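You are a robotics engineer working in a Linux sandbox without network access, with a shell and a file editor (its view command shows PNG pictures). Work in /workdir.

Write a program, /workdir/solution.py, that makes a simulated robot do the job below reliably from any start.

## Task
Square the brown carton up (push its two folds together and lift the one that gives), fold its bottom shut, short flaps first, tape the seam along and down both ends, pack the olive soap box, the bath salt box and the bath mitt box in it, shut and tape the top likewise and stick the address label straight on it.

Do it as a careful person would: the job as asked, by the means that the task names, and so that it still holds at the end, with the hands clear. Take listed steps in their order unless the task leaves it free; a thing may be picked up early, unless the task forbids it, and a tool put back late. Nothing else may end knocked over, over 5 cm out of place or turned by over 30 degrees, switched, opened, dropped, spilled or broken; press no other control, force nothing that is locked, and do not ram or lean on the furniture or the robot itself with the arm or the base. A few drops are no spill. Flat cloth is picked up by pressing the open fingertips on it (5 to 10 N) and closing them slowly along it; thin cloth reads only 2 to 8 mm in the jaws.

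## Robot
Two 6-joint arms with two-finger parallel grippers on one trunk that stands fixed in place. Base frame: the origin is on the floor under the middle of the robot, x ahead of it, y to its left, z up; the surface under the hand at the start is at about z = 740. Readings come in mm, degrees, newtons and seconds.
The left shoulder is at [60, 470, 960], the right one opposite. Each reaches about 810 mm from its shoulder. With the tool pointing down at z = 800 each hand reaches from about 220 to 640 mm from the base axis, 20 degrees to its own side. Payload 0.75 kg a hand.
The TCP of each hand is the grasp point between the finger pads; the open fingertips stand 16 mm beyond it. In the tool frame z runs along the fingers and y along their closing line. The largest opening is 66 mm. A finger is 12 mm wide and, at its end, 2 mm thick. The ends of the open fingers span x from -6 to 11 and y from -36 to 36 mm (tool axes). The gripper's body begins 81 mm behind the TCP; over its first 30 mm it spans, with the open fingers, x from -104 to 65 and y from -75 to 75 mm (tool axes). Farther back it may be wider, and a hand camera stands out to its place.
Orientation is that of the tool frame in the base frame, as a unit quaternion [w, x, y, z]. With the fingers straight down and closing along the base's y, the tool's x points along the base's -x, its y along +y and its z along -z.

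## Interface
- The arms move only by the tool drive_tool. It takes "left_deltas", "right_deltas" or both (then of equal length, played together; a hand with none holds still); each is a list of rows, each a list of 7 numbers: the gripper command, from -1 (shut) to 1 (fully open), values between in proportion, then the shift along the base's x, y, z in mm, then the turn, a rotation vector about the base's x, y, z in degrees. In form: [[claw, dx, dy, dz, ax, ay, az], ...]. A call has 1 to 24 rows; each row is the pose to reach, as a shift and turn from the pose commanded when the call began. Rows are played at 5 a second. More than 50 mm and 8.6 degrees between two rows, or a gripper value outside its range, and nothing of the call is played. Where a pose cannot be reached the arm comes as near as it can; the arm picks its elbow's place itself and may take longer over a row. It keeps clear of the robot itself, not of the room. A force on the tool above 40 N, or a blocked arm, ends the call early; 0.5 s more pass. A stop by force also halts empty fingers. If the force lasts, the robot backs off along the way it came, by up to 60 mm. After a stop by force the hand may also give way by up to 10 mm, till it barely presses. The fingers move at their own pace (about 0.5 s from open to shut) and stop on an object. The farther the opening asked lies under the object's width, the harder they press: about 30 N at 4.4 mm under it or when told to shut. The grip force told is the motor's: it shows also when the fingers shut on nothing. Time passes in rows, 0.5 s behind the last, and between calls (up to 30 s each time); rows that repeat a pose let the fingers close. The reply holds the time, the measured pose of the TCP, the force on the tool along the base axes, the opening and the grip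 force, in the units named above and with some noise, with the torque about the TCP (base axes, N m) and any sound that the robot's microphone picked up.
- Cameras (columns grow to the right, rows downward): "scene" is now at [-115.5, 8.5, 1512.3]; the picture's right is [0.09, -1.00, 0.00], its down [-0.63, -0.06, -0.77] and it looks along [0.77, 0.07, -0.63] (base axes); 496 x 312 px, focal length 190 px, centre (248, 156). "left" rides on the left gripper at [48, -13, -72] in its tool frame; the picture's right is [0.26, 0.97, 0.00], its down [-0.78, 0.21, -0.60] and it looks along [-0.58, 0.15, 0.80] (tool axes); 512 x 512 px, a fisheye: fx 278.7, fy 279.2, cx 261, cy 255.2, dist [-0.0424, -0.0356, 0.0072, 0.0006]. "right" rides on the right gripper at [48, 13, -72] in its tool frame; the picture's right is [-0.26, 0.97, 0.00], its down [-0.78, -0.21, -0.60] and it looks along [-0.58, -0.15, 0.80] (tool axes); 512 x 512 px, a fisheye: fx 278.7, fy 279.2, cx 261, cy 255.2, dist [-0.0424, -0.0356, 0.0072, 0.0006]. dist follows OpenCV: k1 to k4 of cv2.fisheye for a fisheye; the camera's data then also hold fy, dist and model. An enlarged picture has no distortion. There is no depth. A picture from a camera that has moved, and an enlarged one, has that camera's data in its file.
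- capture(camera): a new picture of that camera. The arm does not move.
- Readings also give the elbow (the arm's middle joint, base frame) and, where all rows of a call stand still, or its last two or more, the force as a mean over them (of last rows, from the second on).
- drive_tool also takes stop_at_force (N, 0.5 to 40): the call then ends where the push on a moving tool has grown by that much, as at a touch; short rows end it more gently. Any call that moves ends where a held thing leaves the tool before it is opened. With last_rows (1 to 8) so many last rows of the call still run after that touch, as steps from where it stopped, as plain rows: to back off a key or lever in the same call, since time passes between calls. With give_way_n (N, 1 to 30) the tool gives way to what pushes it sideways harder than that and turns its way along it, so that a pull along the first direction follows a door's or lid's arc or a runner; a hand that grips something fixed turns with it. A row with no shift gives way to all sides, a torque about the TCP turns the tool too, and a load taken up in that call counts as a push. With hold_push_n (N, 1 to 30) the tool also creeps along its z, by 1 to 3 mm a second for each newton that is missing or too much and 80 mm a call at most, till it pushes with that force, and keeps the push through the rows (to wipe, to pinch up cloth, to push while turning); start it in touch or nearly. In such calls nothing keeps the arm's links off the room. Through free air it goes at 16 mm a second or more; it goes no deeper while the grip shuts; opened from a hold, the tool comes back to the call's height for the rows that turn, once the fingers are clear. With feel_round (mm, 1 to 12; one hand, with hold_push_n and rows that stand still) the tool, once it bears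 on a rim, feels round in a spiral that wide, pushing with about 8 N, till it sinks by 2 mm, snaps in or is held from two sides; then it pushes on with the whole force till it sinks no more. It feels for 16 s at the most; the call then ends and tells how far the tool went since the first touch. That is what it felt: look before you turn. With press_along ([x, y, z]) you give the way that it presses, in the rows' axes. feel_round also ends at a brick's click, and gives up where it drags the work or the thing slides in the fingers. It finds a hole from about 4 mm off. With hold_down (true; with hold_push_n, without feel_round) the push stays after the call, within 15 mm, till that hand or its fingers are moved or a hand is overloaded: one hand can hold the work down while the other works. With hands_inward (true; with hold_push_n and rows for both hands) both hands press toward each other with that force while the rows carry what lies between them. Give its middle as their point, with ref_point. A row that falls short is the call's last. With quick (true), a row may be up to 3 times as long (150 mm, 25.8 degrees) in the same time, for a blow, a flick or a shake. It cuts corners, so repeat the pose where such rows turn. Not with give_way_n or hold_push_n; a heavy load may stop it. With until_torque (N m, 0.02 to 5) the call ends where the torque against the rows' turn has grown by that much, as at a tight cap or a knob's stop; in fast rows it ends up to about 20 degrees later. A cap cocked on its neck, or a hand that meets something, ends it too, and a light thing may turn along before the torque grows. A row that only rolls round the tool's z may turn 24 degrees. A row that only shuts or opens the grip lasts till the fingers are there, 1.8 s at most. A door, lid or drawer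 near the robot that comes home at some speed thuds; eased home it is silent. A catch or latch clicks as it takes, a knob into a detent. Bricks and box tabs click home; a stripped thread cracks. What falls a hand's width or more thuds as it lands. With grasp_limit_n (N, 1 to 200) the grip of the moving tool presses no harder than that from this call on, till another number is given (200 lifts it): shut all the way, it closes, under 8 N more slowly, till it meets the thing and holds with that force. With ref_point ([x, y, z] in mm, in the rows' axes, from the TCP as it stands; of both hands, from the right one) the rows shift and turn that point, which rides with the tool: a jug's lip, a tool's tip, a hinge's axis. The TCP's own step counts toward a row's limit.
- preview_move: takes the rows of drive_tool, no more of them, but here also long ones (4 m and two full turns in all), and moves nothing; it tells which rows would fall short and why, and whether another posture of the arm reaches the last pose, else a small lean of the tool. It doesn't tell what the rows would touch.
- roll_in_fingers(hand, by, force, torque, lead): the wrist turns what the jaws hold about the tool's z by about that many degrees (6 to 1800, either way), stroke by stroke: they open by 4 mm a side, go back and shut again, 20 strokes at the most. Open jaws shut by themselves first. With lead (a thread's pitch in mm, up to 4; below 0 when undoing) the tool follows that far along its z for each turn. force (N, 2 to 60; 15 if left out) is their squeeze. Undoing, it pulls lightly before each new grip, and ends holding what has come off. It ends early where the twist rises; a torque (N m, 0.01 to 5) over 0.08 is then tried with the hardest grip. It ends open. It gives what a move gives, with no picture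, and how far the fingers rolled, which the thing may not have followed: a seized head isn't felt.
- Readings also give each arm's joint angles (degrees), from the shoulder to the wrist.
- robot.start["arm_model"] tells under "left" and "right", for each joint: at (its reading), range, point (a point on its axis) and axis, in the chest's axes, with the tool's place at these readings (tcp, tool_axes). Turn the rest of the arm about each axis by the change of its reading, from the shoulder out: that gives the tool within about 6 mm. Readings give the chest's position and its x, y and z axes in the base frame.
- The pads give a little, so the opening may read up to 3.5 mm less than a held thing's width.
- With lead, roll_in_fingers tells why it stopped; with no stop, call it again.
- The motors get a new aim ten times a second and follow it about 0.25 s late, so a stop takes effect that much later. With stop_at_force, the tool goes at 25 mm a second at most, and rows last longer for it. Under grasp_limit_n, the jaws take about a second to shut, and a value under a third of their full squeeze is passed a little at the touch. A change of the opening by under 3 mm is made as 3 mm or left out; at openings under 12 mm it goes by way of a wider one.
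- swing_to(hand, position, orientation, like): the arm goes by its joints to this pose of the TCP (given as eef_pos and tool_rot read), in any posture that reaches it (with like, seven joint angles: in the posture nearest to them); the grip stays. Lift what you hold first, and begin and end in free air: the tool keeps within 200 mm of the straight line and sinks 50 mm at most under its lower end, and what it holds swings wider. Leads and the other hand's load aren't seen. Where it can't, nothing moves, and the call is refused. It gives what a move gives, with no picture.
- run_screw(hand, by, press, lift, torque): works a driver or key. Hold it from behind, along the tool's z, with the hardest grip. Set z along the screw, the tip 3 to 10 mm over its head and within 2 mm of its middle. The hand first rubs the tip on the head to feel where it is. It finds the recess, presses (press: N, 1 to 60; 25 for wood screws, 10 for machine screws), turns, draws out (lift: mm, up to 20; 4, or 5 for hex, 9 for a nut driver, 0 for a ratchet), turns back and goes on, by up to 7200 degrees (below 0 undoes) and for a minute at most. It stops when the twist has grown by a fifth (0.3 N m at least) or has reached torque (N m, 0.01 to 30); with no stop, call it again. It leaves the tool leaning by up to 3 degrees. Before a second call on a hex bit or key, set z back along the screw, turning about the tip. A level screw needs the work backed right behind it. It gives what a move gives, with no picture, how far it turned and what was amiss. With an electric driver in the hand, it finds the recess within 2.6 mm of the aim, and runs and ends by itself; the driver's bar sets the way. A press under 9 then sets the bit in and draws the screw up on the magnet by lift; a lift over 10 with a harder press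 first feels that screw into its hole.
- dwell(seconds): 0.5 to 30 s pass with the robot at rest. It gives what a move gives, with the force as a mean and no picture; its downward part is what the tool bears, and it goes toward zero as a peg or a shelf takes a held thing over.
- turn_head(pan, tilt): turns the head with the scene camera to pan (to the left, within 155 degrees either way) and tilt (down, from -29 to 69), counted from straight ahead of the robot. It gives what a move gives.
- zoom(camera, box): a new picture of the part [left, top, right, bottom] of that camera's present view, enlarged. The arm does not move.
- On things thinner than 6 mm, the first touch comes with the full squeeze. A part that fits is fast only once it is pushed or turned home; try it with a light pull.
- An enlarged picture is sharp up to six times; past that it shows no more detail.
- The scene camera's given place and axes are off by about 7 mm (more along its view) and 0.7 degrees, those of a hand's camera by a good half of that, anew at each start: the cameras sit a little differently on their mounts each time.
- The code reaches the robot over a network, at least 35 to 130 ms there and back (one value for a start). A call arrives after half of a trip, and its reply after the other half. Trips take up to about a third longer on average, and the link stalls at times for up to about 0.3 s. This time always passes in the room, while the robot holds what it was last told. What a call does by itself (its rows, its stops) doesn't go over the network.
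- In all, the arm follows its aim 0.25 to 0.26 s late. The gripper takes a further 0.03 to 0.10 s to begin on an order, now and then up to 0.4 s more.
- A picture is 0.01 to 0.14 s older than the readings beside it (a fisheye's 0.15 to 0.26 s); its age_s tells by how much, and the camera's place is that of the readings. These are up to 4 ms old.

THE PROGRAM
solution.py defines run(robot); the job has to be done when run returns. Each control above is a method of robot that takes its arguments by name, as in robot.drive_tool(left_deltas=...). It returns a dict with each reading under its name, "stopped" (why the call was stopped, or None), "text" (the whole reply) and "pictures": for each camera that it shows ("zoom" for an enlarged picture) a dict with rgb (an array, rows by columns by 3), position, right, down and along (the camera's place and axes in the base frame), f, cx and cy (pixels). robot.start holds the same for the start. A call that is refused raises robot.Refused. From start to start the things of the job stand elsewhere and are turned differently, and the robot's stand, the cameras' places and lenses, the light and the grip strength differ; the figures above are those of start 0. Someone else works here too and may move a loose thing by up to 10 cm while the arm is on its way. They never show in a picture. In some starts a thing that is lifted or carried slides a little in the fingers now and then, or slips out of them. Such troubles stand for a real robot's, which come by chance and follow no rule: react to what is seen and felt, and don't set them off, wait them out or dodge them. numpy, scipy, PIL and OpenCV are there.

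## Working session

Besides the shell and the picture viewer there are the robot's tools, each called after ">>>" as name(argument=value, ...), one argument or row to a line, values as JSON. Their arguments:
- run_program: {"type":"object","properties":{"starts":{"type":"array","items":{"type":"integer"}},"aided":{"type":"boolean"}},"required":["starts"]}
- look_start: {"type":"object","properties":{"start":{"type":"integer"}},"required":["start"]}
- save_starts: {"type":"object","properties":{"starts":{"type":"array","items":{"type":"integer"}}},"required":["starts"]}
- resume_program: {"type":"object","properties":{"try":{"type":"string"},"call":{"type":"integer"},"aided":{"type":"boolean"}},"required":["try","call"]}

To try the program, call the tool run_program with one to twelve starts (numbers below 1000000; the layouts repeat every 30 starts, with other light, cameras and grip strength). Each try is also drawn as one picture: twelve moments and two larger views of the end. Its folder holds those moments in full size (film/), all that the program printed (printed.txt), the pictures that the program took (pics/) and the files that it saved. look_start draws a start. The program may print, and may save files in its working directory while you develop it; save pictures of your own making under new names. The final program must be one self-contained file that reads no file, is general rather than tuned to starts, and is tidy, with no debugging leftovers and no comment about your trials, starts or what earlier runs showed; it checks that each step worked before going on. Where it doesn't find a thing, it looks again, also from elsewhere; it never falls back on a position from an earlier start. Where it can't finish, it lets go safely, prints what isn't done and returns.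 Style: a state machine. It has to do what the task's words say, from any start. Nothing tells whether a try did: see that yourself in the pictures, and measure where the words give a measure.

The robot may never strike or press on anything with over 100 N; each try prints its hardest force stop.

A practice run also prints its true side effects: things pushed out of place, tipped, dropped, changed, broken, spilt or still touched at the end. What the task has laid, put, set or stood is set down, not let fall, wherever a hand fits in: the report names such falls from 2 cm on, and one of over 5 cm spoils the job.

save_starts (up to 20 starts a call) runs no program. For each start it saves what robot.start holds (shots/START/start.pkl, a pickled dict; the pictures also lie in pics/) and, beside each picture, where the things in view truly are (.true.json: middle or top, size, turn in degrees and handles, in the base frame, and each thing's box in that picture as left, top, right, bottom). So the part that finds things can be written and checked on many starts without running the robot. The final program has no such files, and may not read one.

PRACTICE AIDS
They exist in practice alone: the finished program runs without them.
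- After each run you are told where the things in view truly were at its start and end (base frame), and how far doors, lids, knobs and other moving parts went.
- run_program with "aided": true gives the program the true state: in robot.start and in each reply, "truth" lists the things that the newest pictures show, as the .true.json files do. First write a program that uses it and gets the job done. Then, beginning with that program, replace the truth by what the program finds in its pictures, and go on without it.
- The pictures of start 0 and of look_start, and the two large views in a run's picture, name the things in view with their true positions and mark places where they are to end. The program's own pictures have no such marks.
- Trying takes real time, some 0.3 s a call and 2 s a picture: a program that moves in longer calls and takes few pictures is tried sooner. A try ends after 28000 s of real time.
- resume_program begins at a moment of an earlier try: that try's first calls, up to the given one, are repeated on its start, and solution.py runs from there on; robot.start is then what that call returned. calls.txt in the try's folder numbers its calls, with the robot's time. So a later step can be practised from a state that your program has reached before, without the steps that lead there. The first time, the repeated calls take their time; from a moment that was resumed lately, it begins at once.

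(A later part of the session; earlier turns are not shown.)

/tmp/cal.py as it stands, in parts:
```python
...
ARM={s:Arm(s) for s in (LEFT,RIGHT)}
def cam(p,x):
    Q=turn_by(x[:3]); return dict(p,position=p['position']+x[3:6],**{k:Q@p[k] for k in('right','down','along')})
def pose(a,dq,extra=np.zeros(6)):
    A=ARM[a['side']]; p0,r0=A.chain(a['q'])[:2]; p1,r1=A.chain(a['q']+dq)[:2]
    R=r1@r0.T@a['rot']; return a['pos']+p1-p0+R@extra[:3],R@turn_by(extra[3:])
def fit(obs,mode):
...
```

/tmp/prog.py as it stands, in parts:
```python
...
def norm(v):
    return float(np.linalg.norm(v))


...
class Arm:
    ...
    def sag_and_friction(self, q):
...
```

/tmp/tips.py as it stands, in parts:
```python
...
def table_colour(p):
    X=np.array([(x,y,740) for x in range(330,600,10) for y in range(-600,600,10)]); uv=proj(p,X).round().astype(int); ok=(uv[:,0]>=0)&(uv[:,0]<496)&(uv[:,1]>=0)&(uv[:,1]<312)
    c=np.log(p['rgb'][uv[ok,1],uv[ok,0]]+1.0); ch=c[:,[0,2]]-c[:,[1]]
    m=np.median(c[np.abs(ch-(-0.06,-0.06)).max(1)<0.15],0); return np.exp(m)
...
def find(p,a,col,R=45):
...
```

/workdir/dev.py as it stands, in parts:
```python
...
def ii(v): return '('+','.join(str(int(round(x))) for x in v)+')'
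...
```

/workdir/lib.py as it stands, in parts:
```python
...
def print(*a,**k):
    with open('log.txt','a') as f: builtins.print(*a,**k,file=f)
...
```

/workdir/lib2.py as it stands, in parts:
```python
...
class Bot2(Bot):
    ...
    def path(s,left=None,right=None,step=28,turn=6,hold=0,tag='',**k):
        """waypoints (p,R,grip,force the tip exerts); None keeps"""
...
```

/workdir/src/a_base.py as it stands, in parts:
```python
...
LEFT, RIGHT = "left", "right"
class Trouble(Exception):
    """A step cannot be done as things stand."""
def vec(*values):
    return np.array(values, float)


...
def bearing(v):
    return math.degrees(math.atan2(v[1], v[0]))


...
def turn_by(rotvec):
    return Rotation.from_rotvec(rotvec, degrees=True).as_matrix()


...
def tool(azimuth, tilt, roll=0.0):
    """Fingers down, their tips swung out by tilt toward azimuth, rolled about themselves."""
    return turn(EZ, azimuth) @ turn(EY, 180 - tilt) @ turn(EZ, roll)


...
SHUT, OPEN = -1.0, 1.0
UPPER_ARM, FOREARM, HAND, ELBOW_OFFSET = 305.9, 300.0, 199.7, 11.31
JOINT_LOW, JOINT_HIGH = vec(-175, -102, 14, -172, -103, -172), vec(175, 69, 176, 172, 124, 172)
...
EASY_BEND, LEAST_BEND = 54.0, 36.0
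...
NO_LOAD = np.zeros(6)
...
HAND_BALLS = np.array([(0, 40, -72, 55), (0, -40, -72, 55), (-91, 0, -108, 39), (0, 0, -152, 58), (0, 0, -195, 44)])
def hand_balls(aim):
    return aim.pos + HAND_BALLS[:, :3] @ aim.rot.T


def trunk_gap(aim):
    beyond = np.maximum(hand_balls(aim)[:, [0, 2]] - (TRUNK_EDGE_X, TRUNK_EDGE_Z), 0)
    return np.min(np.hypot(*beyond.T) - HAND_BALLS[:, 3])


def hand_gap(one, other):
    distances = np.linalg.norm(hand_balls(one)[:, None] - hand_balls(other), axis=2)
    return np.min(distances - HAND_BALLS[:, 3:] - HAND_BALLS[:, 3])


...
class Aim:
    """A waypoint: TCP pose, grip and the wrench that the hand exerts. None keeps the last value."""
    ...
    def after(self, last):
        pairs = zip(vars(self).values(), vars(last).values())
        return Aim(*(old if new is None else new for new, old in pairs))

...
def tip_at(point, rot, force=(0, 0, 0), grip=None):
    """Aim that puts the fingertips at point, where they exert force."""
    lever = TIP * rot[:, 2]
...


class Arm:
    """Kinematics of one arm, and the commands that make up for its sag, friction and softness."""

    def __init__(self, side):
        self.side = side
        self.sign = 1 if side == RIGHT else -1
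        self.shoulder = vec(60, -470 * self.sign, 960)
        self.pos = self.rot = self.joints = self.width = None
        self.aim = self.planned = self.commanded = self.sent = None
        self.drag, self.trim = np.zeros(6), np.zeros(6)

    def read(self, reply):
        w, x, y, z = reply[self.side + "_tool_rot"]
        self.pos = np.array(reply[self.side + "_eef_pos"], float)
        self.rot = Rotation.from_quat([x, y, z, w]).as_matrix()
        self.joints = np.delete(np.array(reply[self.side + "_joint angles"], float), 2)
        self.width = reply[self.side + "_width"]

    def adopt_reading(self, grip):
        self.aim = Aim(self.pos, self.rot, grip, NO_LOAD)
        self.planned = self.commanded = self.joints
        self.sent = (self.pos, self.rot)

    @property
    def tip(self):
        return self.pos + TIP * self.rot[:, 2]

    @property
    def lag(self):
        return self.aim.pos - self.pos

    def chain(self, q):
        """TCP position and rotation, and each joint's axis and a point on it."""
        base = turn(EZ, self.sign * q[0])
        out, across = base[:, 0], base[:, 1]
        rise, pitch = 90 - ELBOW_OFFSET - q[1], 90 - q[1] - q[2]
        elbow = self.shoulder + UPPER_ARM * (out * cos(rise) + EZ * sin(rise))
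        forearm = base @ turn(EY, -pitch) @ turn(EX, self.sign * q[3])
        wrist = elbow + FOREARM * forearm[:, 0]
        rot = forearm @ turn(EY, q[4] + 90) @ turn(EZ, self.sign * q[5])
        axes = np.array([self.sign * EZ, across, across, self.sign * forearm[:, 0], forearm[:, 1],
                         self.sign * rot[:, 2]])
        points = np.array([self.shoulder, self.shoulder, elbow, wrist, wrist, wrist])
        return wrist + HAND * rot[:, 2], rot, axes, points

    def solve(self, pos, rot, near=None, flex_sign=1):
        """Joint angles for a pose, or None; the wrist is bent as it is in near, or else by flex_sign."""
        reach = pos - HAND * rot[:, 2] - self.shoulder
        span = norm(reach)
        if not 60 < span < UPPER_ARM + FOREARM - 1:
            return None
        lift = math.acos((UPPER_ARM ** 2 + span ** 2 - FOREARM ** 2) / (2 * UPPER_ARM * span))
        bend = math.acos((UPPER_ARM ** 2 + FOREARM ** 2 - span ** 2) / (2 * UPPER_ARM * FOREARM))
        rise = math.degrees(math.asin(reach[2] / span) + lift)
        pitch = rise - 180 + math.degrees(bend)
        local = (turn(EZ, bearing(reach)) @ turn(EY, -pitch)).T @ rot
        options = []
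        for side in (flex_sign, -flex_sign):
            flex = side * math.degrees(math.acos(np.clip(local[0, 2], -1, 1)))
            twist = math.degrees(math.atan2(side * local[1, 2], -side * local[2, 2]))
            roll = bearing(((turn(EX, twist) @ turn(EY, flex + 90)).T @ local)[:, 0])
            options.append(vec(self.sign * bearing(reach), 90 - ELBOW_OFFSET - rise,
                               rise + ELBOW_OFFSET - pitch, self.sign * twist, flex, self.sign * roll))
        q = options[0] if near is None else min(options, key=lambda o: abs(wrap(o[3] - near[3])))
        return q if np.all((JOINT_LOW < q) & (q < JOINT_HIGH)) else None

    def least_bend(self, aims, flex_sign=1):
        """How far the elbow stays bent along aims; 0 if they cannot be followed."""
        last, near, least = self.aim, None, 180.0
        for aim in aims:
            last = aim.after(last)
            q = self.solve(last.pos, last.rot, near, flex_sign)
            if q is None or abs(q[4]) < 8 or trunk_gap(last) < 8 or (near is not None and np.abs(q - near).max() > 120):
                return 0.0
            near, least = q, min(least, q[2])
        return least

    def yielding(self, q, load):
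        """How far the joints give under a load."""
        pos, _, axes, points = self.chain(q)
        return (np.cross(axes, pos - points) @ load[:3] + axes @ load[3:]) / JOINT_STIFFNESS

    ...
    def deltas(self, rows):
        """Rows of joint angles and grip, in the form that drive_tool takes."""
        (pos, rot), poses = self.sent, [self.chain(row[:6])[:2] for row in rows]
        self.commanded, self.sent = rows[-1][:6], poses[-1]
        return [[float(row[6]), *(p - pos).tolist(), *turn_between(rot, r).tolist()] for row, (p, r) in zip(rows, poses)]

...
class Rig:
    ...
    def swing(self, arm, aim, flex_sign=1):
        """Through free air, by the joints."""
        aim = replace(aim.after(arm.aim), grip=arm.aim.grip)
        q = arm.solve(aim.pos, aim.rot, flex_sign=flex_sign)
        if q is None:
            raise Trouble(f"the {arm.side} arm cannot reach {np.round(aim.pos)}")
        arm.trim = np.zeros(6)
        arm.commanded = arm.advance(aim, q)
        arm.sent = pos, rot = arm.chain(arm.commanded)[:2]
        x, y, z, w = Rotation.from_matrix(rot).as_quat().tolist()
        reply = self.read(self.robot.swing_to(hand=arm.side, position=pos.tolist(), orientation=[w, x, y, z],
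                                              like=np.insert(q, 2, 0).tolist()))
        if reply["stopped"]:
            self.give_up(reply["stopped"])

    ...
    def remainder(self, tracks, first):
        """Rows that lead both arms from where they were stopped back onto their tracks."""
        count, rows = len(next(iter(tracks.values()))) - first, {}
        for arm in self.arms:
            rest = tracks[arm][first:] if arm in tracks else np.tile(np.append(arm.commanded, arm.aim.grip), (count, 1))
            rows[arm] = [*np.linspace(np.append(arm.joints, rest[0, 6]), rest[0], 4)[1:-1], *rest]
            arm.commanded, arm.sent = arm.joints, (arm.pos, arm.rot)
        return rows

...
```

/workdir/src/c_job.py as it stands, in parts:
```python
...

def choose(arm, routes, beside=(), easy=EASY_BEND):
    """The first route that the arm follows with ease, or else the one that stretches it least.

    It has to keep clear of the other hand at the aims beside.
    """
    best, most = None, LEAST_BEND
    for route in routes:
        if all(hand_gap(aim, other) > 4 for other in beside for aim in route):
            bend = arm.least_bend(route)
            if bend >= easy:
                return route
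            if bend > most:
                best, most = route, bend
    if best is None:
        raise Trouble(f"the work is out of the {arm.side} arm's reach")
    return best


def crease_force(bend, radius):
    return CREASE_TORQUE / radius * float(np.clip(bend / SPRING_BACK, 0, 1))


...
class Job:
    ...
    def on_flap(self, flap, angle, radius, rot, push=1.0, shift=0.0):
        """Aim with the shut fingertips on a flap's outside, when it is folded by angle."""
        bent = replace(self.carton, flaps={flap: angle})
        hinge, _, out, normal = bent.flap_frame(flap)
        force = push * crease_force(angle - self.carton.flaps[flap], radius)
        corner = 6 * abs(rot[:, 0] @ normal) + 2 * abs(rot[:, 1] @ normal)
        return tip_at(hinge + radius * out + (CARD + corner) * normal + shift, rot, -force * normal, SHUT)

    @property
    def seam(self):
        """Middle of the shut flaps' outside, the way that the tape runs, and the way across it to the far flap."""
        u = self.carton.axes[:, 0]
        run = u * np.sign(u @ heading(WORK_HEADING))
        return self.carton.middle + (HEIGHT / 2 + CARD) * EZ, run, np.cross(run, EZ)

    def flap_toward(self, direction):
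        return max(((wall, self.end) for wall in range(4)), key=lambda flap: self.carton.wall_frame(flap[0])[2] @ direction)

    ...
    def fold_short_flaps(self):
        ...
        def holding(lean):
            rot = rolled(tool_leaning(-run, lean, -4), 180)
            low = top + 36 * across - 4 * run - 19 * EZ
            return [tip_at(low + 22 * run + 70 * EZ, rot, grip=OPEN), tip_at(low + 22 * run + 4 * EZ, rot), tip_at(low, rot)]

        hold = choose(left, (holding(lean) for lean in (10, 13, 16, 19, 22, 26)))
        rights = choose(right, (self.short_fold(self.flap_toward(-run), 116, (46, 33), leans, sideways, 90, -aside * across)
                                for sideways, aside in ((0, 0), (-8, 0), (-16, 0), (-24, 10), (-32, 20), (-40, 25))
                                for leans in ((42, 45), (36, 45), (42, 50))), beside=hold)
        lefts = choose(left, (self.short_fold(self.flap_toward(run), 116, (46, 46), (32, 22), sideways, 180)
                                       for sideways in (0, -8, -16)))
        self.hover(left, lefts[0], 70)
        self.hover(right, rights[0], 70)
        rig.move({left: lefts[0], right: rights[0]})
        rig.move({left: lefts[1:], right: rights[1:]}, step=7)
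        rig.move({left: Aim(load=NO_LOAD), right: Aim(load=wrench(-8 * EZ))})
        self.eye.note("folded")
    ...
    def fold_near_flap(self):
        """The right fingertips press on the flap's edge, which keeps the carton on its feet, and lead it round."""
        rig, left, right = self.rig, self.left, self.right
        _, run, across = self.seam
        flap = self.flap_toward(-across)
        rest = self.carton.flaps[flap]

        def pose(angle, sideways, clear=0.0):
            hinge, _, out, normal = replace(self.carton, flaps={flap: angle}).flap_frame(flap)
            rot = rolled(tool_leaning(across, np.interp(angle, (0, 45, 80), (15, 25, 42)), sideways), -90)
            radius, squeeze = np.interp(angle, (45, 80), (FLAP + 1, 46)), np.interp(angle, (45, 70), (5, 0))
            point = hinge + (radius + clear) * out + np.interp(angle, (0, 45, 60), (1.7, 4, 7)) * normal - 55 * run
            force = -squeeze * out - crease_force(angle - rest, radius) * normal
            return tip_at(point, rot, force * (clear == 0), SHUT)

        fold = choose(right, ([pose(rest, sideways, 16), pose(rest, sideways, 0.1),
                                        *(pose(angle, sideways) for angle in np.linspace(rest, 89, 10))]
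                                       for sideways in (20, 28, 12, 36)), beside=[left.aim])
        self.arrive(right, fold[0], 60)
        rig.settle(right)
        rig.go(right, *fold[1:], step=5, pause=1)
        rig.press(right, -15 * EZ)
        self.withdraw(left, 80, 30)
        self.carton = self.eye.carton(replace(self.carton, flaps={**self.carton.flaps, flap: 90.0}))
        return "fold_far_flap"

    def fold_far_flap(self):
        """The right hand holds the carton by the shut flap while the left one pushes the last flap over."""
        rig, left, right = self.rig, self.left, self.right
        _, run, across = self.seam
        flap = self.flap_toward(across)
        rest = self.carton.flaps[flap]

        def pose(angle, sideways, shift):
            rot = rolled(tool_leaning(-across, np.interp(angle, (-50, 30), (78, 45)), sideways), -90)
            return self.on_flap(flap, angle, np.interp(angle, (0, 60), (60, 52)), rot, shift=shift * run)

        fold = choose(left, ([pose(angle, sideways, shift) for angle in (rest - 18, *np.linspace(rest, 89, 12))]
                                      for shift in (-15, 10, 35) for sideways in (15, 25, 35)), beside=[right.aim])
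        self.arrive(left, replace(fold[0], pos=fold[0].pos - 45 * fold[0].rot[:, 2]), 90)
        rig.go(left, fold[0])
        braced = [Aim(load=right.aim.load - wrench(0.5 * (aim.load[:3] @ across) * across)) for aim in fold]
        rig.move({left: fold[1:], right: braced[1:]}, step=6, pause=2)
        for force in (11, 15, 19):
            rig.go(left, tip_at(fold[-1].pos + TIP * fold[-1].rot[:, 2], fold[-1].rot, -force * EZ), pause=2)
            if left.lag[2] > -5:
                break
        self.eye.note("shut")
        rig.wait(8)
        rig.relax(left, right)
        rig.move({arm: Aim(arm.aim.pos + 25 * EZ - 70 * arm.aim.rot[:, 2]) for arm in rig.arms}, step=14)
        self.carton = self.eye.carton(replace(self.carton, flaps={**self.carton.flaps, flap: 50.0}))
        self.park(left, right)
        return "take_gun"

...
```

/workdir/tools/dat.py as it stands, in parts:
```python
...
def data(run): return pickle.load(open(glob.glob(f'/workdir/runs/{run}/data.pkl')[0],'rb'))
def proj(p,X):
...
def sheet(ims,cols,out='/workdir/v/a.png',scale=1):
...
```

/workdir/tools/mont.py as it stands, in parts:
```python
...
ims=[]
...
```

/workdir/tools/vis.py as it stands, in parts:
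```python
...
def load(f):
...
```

```bash
cd /workdir; cat > /tmp/cal2.py <<'E'
import sys; sys.path[:0]=['/tmp','/workdir/tools']
from cal import *; from dat import data; from tips import table_colour,find
np.set_printoptions(precision=2)
ALL=pickle.load(open('/tmp/tips.pkl','rb')); A2={}
for n,obs in ALL.items():
    x,r=fit(obs,'j'); D=data(f'071_start{n}'); col=table_colour(D[0]['pic']); o=[]
    for d in [d for d in D if d['tag']=='tip']:
        a=d['arm']; k=6+12*(a['side']==RIGHT); pos,R=pose(a,x[k:k+6]); f=find(cam(d['pic'],x),dict(a,pos=pos,rot=R),col,R=8)
        o.append((a,{k:v for k,v in d['pic'].items() if k!='rgb'},f))
    A2[n]=o
pickle.dump(A2,open('/tmp/tips2.pkl','wb'))
def fit2(obs,mode):
    pre=[]
    for a,p,f in obs:
        sag,_=ARM[a['side']].sag_and_friction(a['q']); pre.append(sag if mode=='sag' else a['drag'] if mode=='drag' else np.tanh(sag/.03) if mode=='sgn' else (a['q']-(30,25,95,0,0,0))/90 if mode=='gain' else 0*sag)
    def res(x,full=False):
        r=[]
        for (a,p,f),g in zip(obs,pre):
            k=6+12*(a['side']==RIGHT); pos,R=pose(a,x[k:k+6]+g*x[k+6:k+12])
            uv=proj(cam(p,x),pos+np.array([(3,s*(a['w']/2+.5),16) for s in(-1,1)])@R.T); r.append((uv-[u for u,_ in f])*800/p['f']*[[s>.3] for _,s in f])
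        r=np.array(r)
        if full: return r
        sj=np.r_[1.5,.7,.7,3,1.5,3]; st=np.ones(6)
        return np.r_[r.ravel()/.7,x/np.r_[.5,.5,.5,4,4,4,sj,st,sj,st]]
    f=least_squares(res,np.zeros(30),loss='soft_l1'); return f.x,res(f.x,True)
for mode in ('-','sag','sgn','drag','gain'):
    X=[];E=[]
    for n,obs in A2.items():
        x,r=fit2(obs,mode); e=np.linalg.norm(r,axis=2).ravel(); E+=list(e[e>0]); X+=[x[12:18],x[24:30]]
    print(mode,np.percentile(E,[50,75,90,97]),'mean',np.mean(X,0),'sd',np.std(X,0))
E
python3 /tmp/cal2.py
```

```text
- [0.73 1.08 1.48 2.72] mean [ 0. -0. -0. -0. -0. -0.] sd [0. 0. 0. 0. 0. 0.]
sag [0.7  1.03 1.36 2.43] mean [-0.   -0.07  0.44  0.73  0.1   0.22] sd [0.   0.13 0.45 0.58 0.23 0.16]
sgn [0.66 0.97 1.27 2.33] mean [-0.   -0.17  0.07 -0.07  0.02  1.21] sd [0.   0.18 0.14 0.19 0.04 0.7 ]
drag [0.71 1.04 1.5  2.24] mean [-0.03 -0.    0.01 -0.01  0.    0.05] sd [0.01 0.02 0.02 0.05 0.05 0.28]
gain [0.58 0.95 1.48 2.42] mean [-0.43 -0.38 -0.16 -0.09 -0.05  0.44] sd [0.23 0.42 0.26 0.07 0.24 0.14]
```

```bash
cd /workdir
cp /tmp/tips.py /tmp/cal.py tools/; for r in 039 040 049 065 068 069; do echo $r $(ls runs/${r}_start3/pics | grep zoom.png | cut -d_ -f1); done; P() { ls runs/$1_start3/pics/*zoom.png | sed -n "$2p"; }; python3 tools/mont.py v/a.png 3 1 $(P 039 2) $(P 039 4) $(P 040 2) $(P 040 6) $(P 049 1) $(P 049 3) $(P 068 2) $(P 068 '$') $(P 069 3) $(P 069 4) $(P 069 5) $(P 069 9)
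```

```text
039 023 048 072 080 087 094 109 116
040 095 112 119 127 132 139 145
049 153 163 170 173
065 240 246 248 252 257 258 259 260 261
068 269 275 280 281 282 283 304 308 309 326 330 331 349 354 355 361 365 369 377 383 387
069 378 384 389 399 405 415 424 429 445 446 447 448 449 450
```

View /workdir/v/a.png

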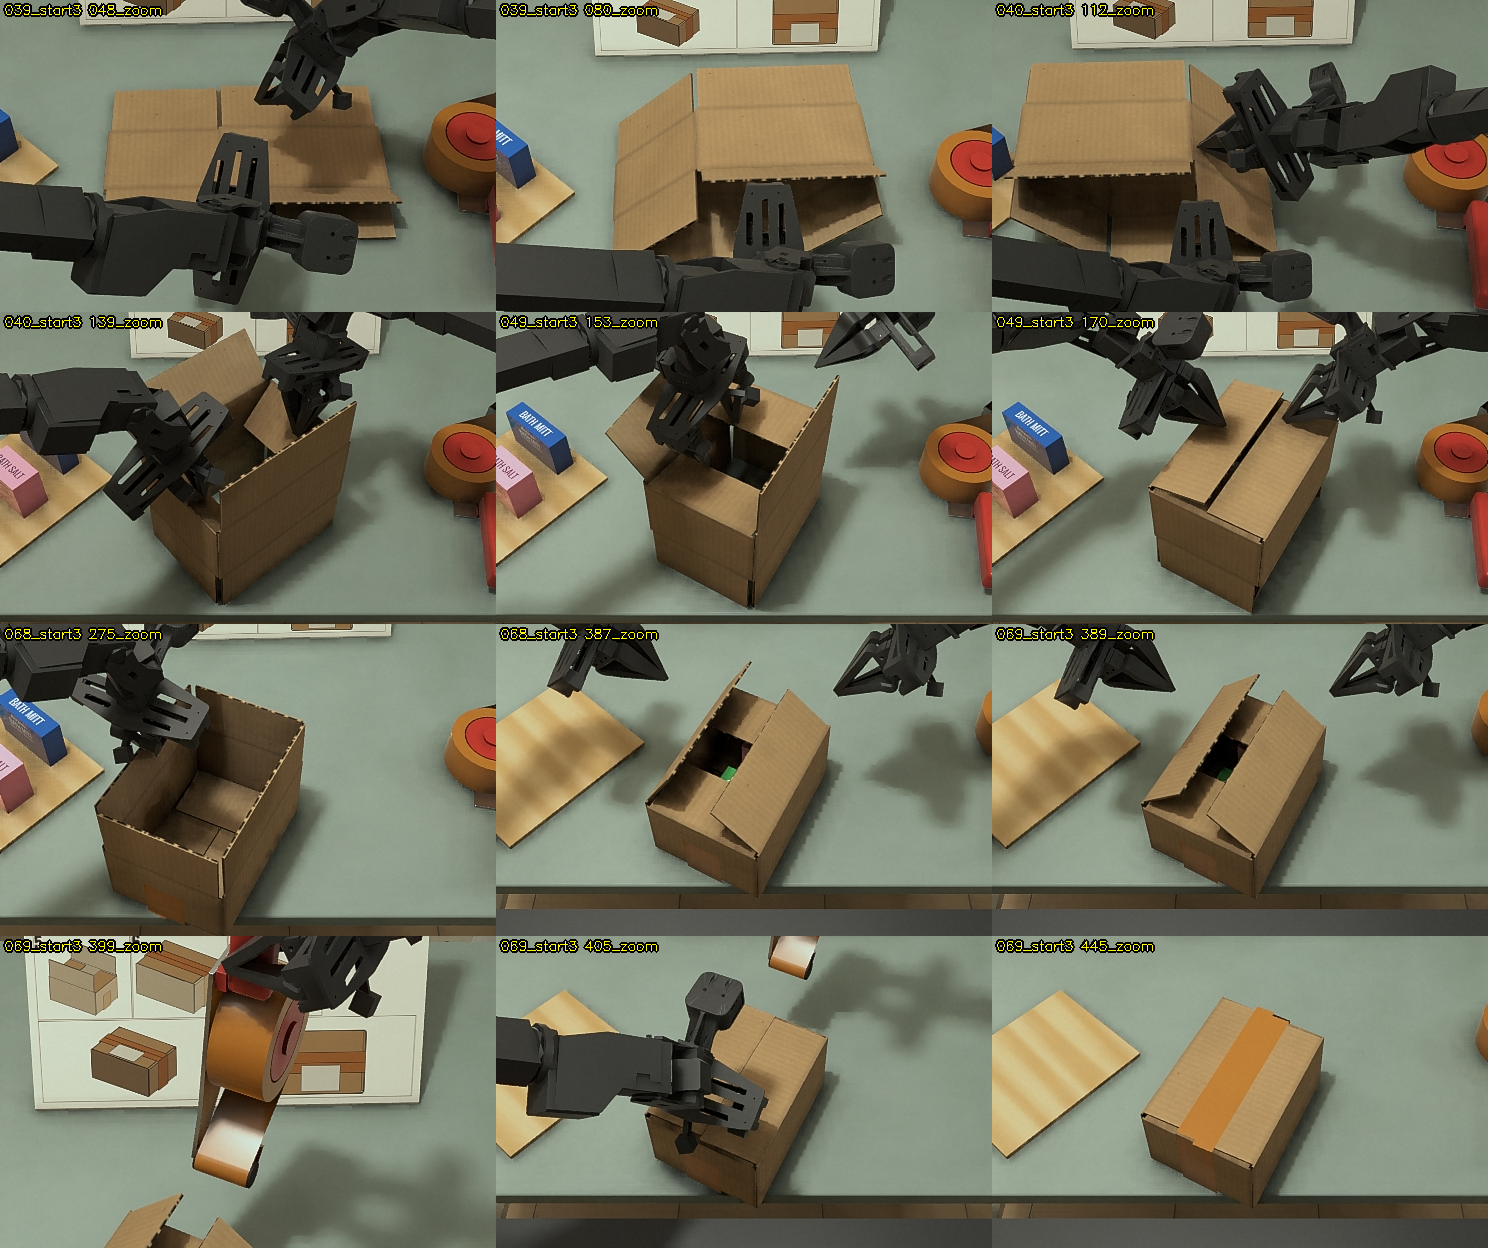

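```bash
cd /workdir; python3 - <<'E'
s=open('src/a_base.py').read()
def rep(a,b):
    global s
    assert a in s,a
    s=s.replace(a,b)
rep("UPPER_ARM, FOREARM, HAND, ELBOW_OFFSET = 305.9, 300.0, 199.7, 11.31","UPPER_ARM, FOREARM, ELBOW_OFFSET = 305.9, 300.0, 11.31\nPAD_MIDDLE = vec(3, 0, 0)\nHAND = vec(0, 0, 199.7) + PAD_MIDDLE")
rep("return aim.pos + HAND_BALLS[:, :3] @ aim.rot.T","return aim.pos + (HAND_BALLS[:, :3] - PAD_MIDDLE) @ aim.rot.T")
rep('''    """Kinematics of one arm, and the commands that make up for its sag, friction and softness."""
''','''    """Kinematics of one arm, and the commands that make up for its sag, friction and softness.

    Poses and joint angles are the true ones, which lie by offset off those that the robot reads.
    """
''')
rep("        self.pos = self.rot = self.joints = self.width = None\n","        self.pos = self.rot = self.joints = self.width = self.reading = None\n")
rep("self.drag, self.trim = np.zeros(6), np.zeros(6)\n","self.offset, self.drag, self.trim = np.zeros((3, 6))\n")
a=s.index("    def read(self, reply):\n        w, x"); b=s.index("    @property\n    def tip")
s=s[:a]+'''    def read(self, reply):
        w, x, y, z = reply[self.side + "_tool_rot"]
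        self.reading = (np.array(reply[self.side + "_eef_pos"], float), Rotation.from_quat([x, y, z, w]).as_matrix(),
                        np.delete(np.array(reply[self.side + "_joint angles"], float), 2))
        self.width = reply[self.side + "_width"]
        self.pos, self.rot, self.joints = self.true_state(self.reading, self.offset)

    def true_state(self, reading, offset):
        pos, rot, q = reading
        (read_pos, read_rot), (true_pos, true_rot) = self.chain(q)[:2], self.chain(q + offset)[:2]
        return pos + rot @ PAD_MIDDLE + true_pos - read_pos, true_rot @ read_rot.T @ rot, q + offset

    def as_read(self, q):
        return Aim(*self.chain(q - self.offset)[:2])

    def as_sent(self, q):
        read = self.as_read(q)
        return read.pos - read.rot @ PAD_MIDDLE, read.rot

    def adopt_reading(self, grip):
        self.aim = Aim(self.pos, self.rot, grip, NO_LOAD)
        self.planned = self.commanded = self.joints
        self.sent = self.reading[:2]

    def set_offset(self, offset):
        change, self.offset = offset - self.offset, offset
        self.planned, self.commanded = self.planned + change, self.commanded + change
        self.aim = Aim(*self.chain(self.planned)[:2]).after(self.aim)
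        self.pos, self.rot, self.joints = self.true_state(self.reading, offset)

'''+s[b:]
rep("return wrist + HAND * rot[:, 2], rot, axes, points","return wrist + rot @ HAND, rot, axes, points")
rep("reach = pos - HAND * rot[:, 2] - self.shoulder","reach = pos - rot @ HAND - self.shoulder")
rep("return q if np.all((JOINT_LOW < q) & (q < JOINT_HIGH)) else None","return q if np.all((JOINT_LOW < q - self.offset) & (q - self.offset < JOINT_HIGH)) else None")
a=s.index("    def least_bend"); b=s.index("    def yielding")
s=s[:a]+'''    def least_bend(self, aims, flex_sign=1, beside=None):
        """How far the elbow stays bent along aims; 0 if they cannot be followed, or not beside (other arm, its aims).

        The robot keeps its hands off itself by its readings, so there has to be room by these as well as in truth.
        """
        others = [(aim, beside[0].as_read(beside[0].solve(aim.pos, aim.rot))) for aim in beside[1]] if beside else []
        last, near, least = self.aim, None, 180.0
        for aim in aims:
            last = aim.after(last)
            q = self.solve(last.pos, last.rot, near, flex_sign)
            if q is None or abs(q[4]) < 8 or (near is not None and np.abs(q - near).max() > 120):
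                return 0.0
            read = self.as_read(q)
            if min(trunk_gap(last) + 4, trunk_gap(read)) < 8 or any(
                    min(hand_gap(last, other) + 4, hand_gap(read, other_read)) < 4 for other, other_read in others):
                return 0.0
            near, least = q, min(least, q[2])
        return least

'''+s[b:]
rep("[self.chain(row[:6])[:2] for row in rows]","[self.as_sent(row[:6]) for row in rows]")
rep("arm.sent = pos, rot = arm.chain(arm.commanded)[:2]","arm.sent = pos, rot = arm.as_sent(arm.commanded)")
rep("like=np.insert(q, 2, 0).tolist()","like=np.insert(q - arm.offset, 2, 0).tolist()")
rep("arm.commanded, arm.sent = arm.joints, (arm.pos, arm.rot)","arm.commanded, arm.sent = arm.joints, arm.reading[:2]")
open('src/a_base.py','w').write(s)
s=open('src/c_job.py').read()
a=s.index("def choose("); b=s.index("def crease_force")
s=s[:a]+'''def choose(arm, routes, beside=None, easy=EASY_BEND):
    """The first route that the arm follows with ease, or else the one that stretches it least."""
    best, most = None, LEAST_BEND
    for route in routes:
        bend = arm.least_bend(route, beside=beside)
        if bend >= easy:
            return route
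        if bend > most:
            best, most = route, bend
    if best is None:
        raise Trouble(f"the work is out of the {arm.side} arm's reach")
    return best


'''+s[b:]
rep("beside=hold)","beside=(left, hold))"); rep("beside=[left.aim]","beside=(left, [left.aim])"); rep("beside=[right.aim]","beside=(right, [right.aim])")
rep("corner = 6 * abs(rot[:, 0] @ normal) + 2 * abs(rot[:, 1] @ normal)","corner = 5 * abs(rot[:, 0] @ normal) + 2 * abs(rot[:, 1] @ normal)")
open('src/c_job.py','w').write(s)
E
cat > /tmp/design.py <<'E'
import sys; sys.path[:0]=['/tmp','/workdir/tools']
from dev import *; from dat import proj,pickle
A2=pickle.load(open('/tmp/tips2.pkl','rb')); P=A2[3][0][1]; R_,L_=Arm(RIGHT),Arm(LEFT)
P=dict(P,f=1000)
C=[]
for i in range(32):
    a=A2[3][i][0]; sc=np.array([[s for _,s in A2[n][i][2]] for n in A2]); m=1 if a['side']==RIGHT else -1
    z=a['rot'][:,2]; az,tilt=bearing(z),np.degrees(np.arccos(-z[2])); roll=bearing((tool(az,tilt).T@a['rot'])[:,0]); tip=a['pos']+16*z
    c=(int(min(round(tip[0],-1),430)),int(round(m*tip[1],-1)),int(max(round(tip[2],-1),870)),int(round(m*az,-1)),int(round(tilt/5)*5),int(round(m*roll,-1)),int(np.sign(a['q'][4])))
    aim=tip_at(vec(*c[:3]),tool(*c[3:6])); q=R_.solve(aim.pos,aim.rot,flex_sign=c[6]); B=hand_balls(aim)
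    if q is not None and np.percentile(sc.min(1),30)>0.33 and (B[:,0]+HAND_BALLS[:,3]).max()<560 and q[2]>54 and max(abs(q[3]),abs(q[5]))<163: C.append((c,q,np.median(sc.min(1))))
def tips(arm,q,x):
    p,r=arm.chain(q+x[6:12] if arm is R_ else q+x[12:])[:2]; return p+np.array([(0,33,16),(0,-33,16)])@r.T
def cam(x): Q=turn_by(x[:3]); return dict(P,position=P['position']+x[3:6],**{k:Q@P[k] for k in('right','down','along')})
def jac(f): return np.array([(f(np.eye(18)[i]*.01)-f(np.zeros(18))).ravel()/.01 for i in range(18)]).T
J=[jac(lambda x:np.array([proj(cam(x),tips(a,q,x)) for a in(R_,L_)]))*.8 for c,q,_ in C]
task=[R_.solve(t.pos,t.rot) for t in [tip_at(vec(x,y,z),tool(az,ti,ro)) for x,y,z in((360,0,850),(420,-120,745),(350,0,960),(400,-350,780)) for az,ti in((60,40),(90,20),(30,45),(120,45)) for ro in(90,150,-90)]]
task=[q for q in task if q is not None]
def err(x):
    o=[]
    for q in task:
        p=tips(R_,q,np.zeros(18)).mean(0); d=p-P['position']; c=cam(x); d=turn_by(x[:3])@d; seen=c['position']+d*(p[2]-c['position'][2])/d[2]; o.append(tips(R_,q,x).mean(0)-seen)
    return np.array(o)
T=jac(err); H0=np.diag(1/np.r_[.5,.5,.5,5,5,5,[1.5,.5,.5,3,1.5,3]*2]**2)
def val(S): H=H0+sum(J[i].T@J[i]/.8**2 for i in S); return np.sqrt(np.diag(T@np.linalg.inv(H)@T.T).reshape(-1,3).mean(0))
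S=[]
for k in range(12):
    i=min((i for i in range(len(C)) if i not in S),key=lambda i:norm(val(S+[i]))); S.append(i); print(C[i][0],ii(C[i][1]),round(C[i][2],2),np.round(val(S),2).tolist())
print(len(C))
E
python3 /tmp/design.py
```

```text
(330, -120, 870, 110, 35, 100, 1) (37,19,108,44,52,-1) 0.78 [5.81, 4.1, 5.33]
(430, -150, 870, 120, 20, 160, -1) (32,31,82,-158,-68,-116) 0.54 [3.52, 2.64, 3.94]
(360, -240, 940, 80, 45, -100, 1) (16,-5,129,58,48,159) 0.51 [2.24, 2.08, 2.81]
(340, 40, 870, 130, 35, 100, 1) (49,47,57,36,73,9) 0.44 [1.7, 1.58, 2.03]
(390, -170, 870, 50, 60, 10, 1) (37,11,140,158,32,-158) 0.78 [1.56, 0.84, 1.79]
(430, -250, 940, 60, 60, 180, -1) (12,2,133,-85,-40,-126) 0.81 [1.34, 0.81, 1.59]
(430, -210, 870, 120, 35, -170, 1) (19,29,91,36,72,74) 0.51 [1.22, 0.76, 1.51]
(340, 20, 870, 130, 45, 180, 1) (44,44,68,48,72,77) 0.68 [1.13, 0.72, 1.38]
(390, -260, 940, 70, 30, -10, 1) (21,-3,119,31,47,-77) 0.77 [1.07, 0.68, 1.3]
(410, -20, 940, 80, 55, 100, 1) (41,22,99,72,33,6) 0.73 [1.03, 0.65, 1.24]
(360, -130, 940, 100, 20, 100, -1) (40,14,95,-161,-63,-147) 0.71 [0.98, 0.62, 1.2]
(370, -200, 940, 110, 20, 0, 1) (31,10,100,21,67,-86) 0.72 [0.95, 0.6, 1.16]
26
```

```bash
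cd /workdir; cat > /tmp/t6.py <<'E'
import sys; sys.path[:0]=['/tmp','/workdir/tools']
from dat import *
ims=[]
for n,tags in ((8,('wide','gun','label')),(24,('wide','boxes','label')),(5,('wide','boxes','gun'))):
    D={d['tag']:d for d in data(f'071_start{n}')}; ims+=[D[t]['pic']['rgb'] for t in tags]
sheet(ims,3)
E
python3 /tmp/t6.py
```

```text
(no output)
```

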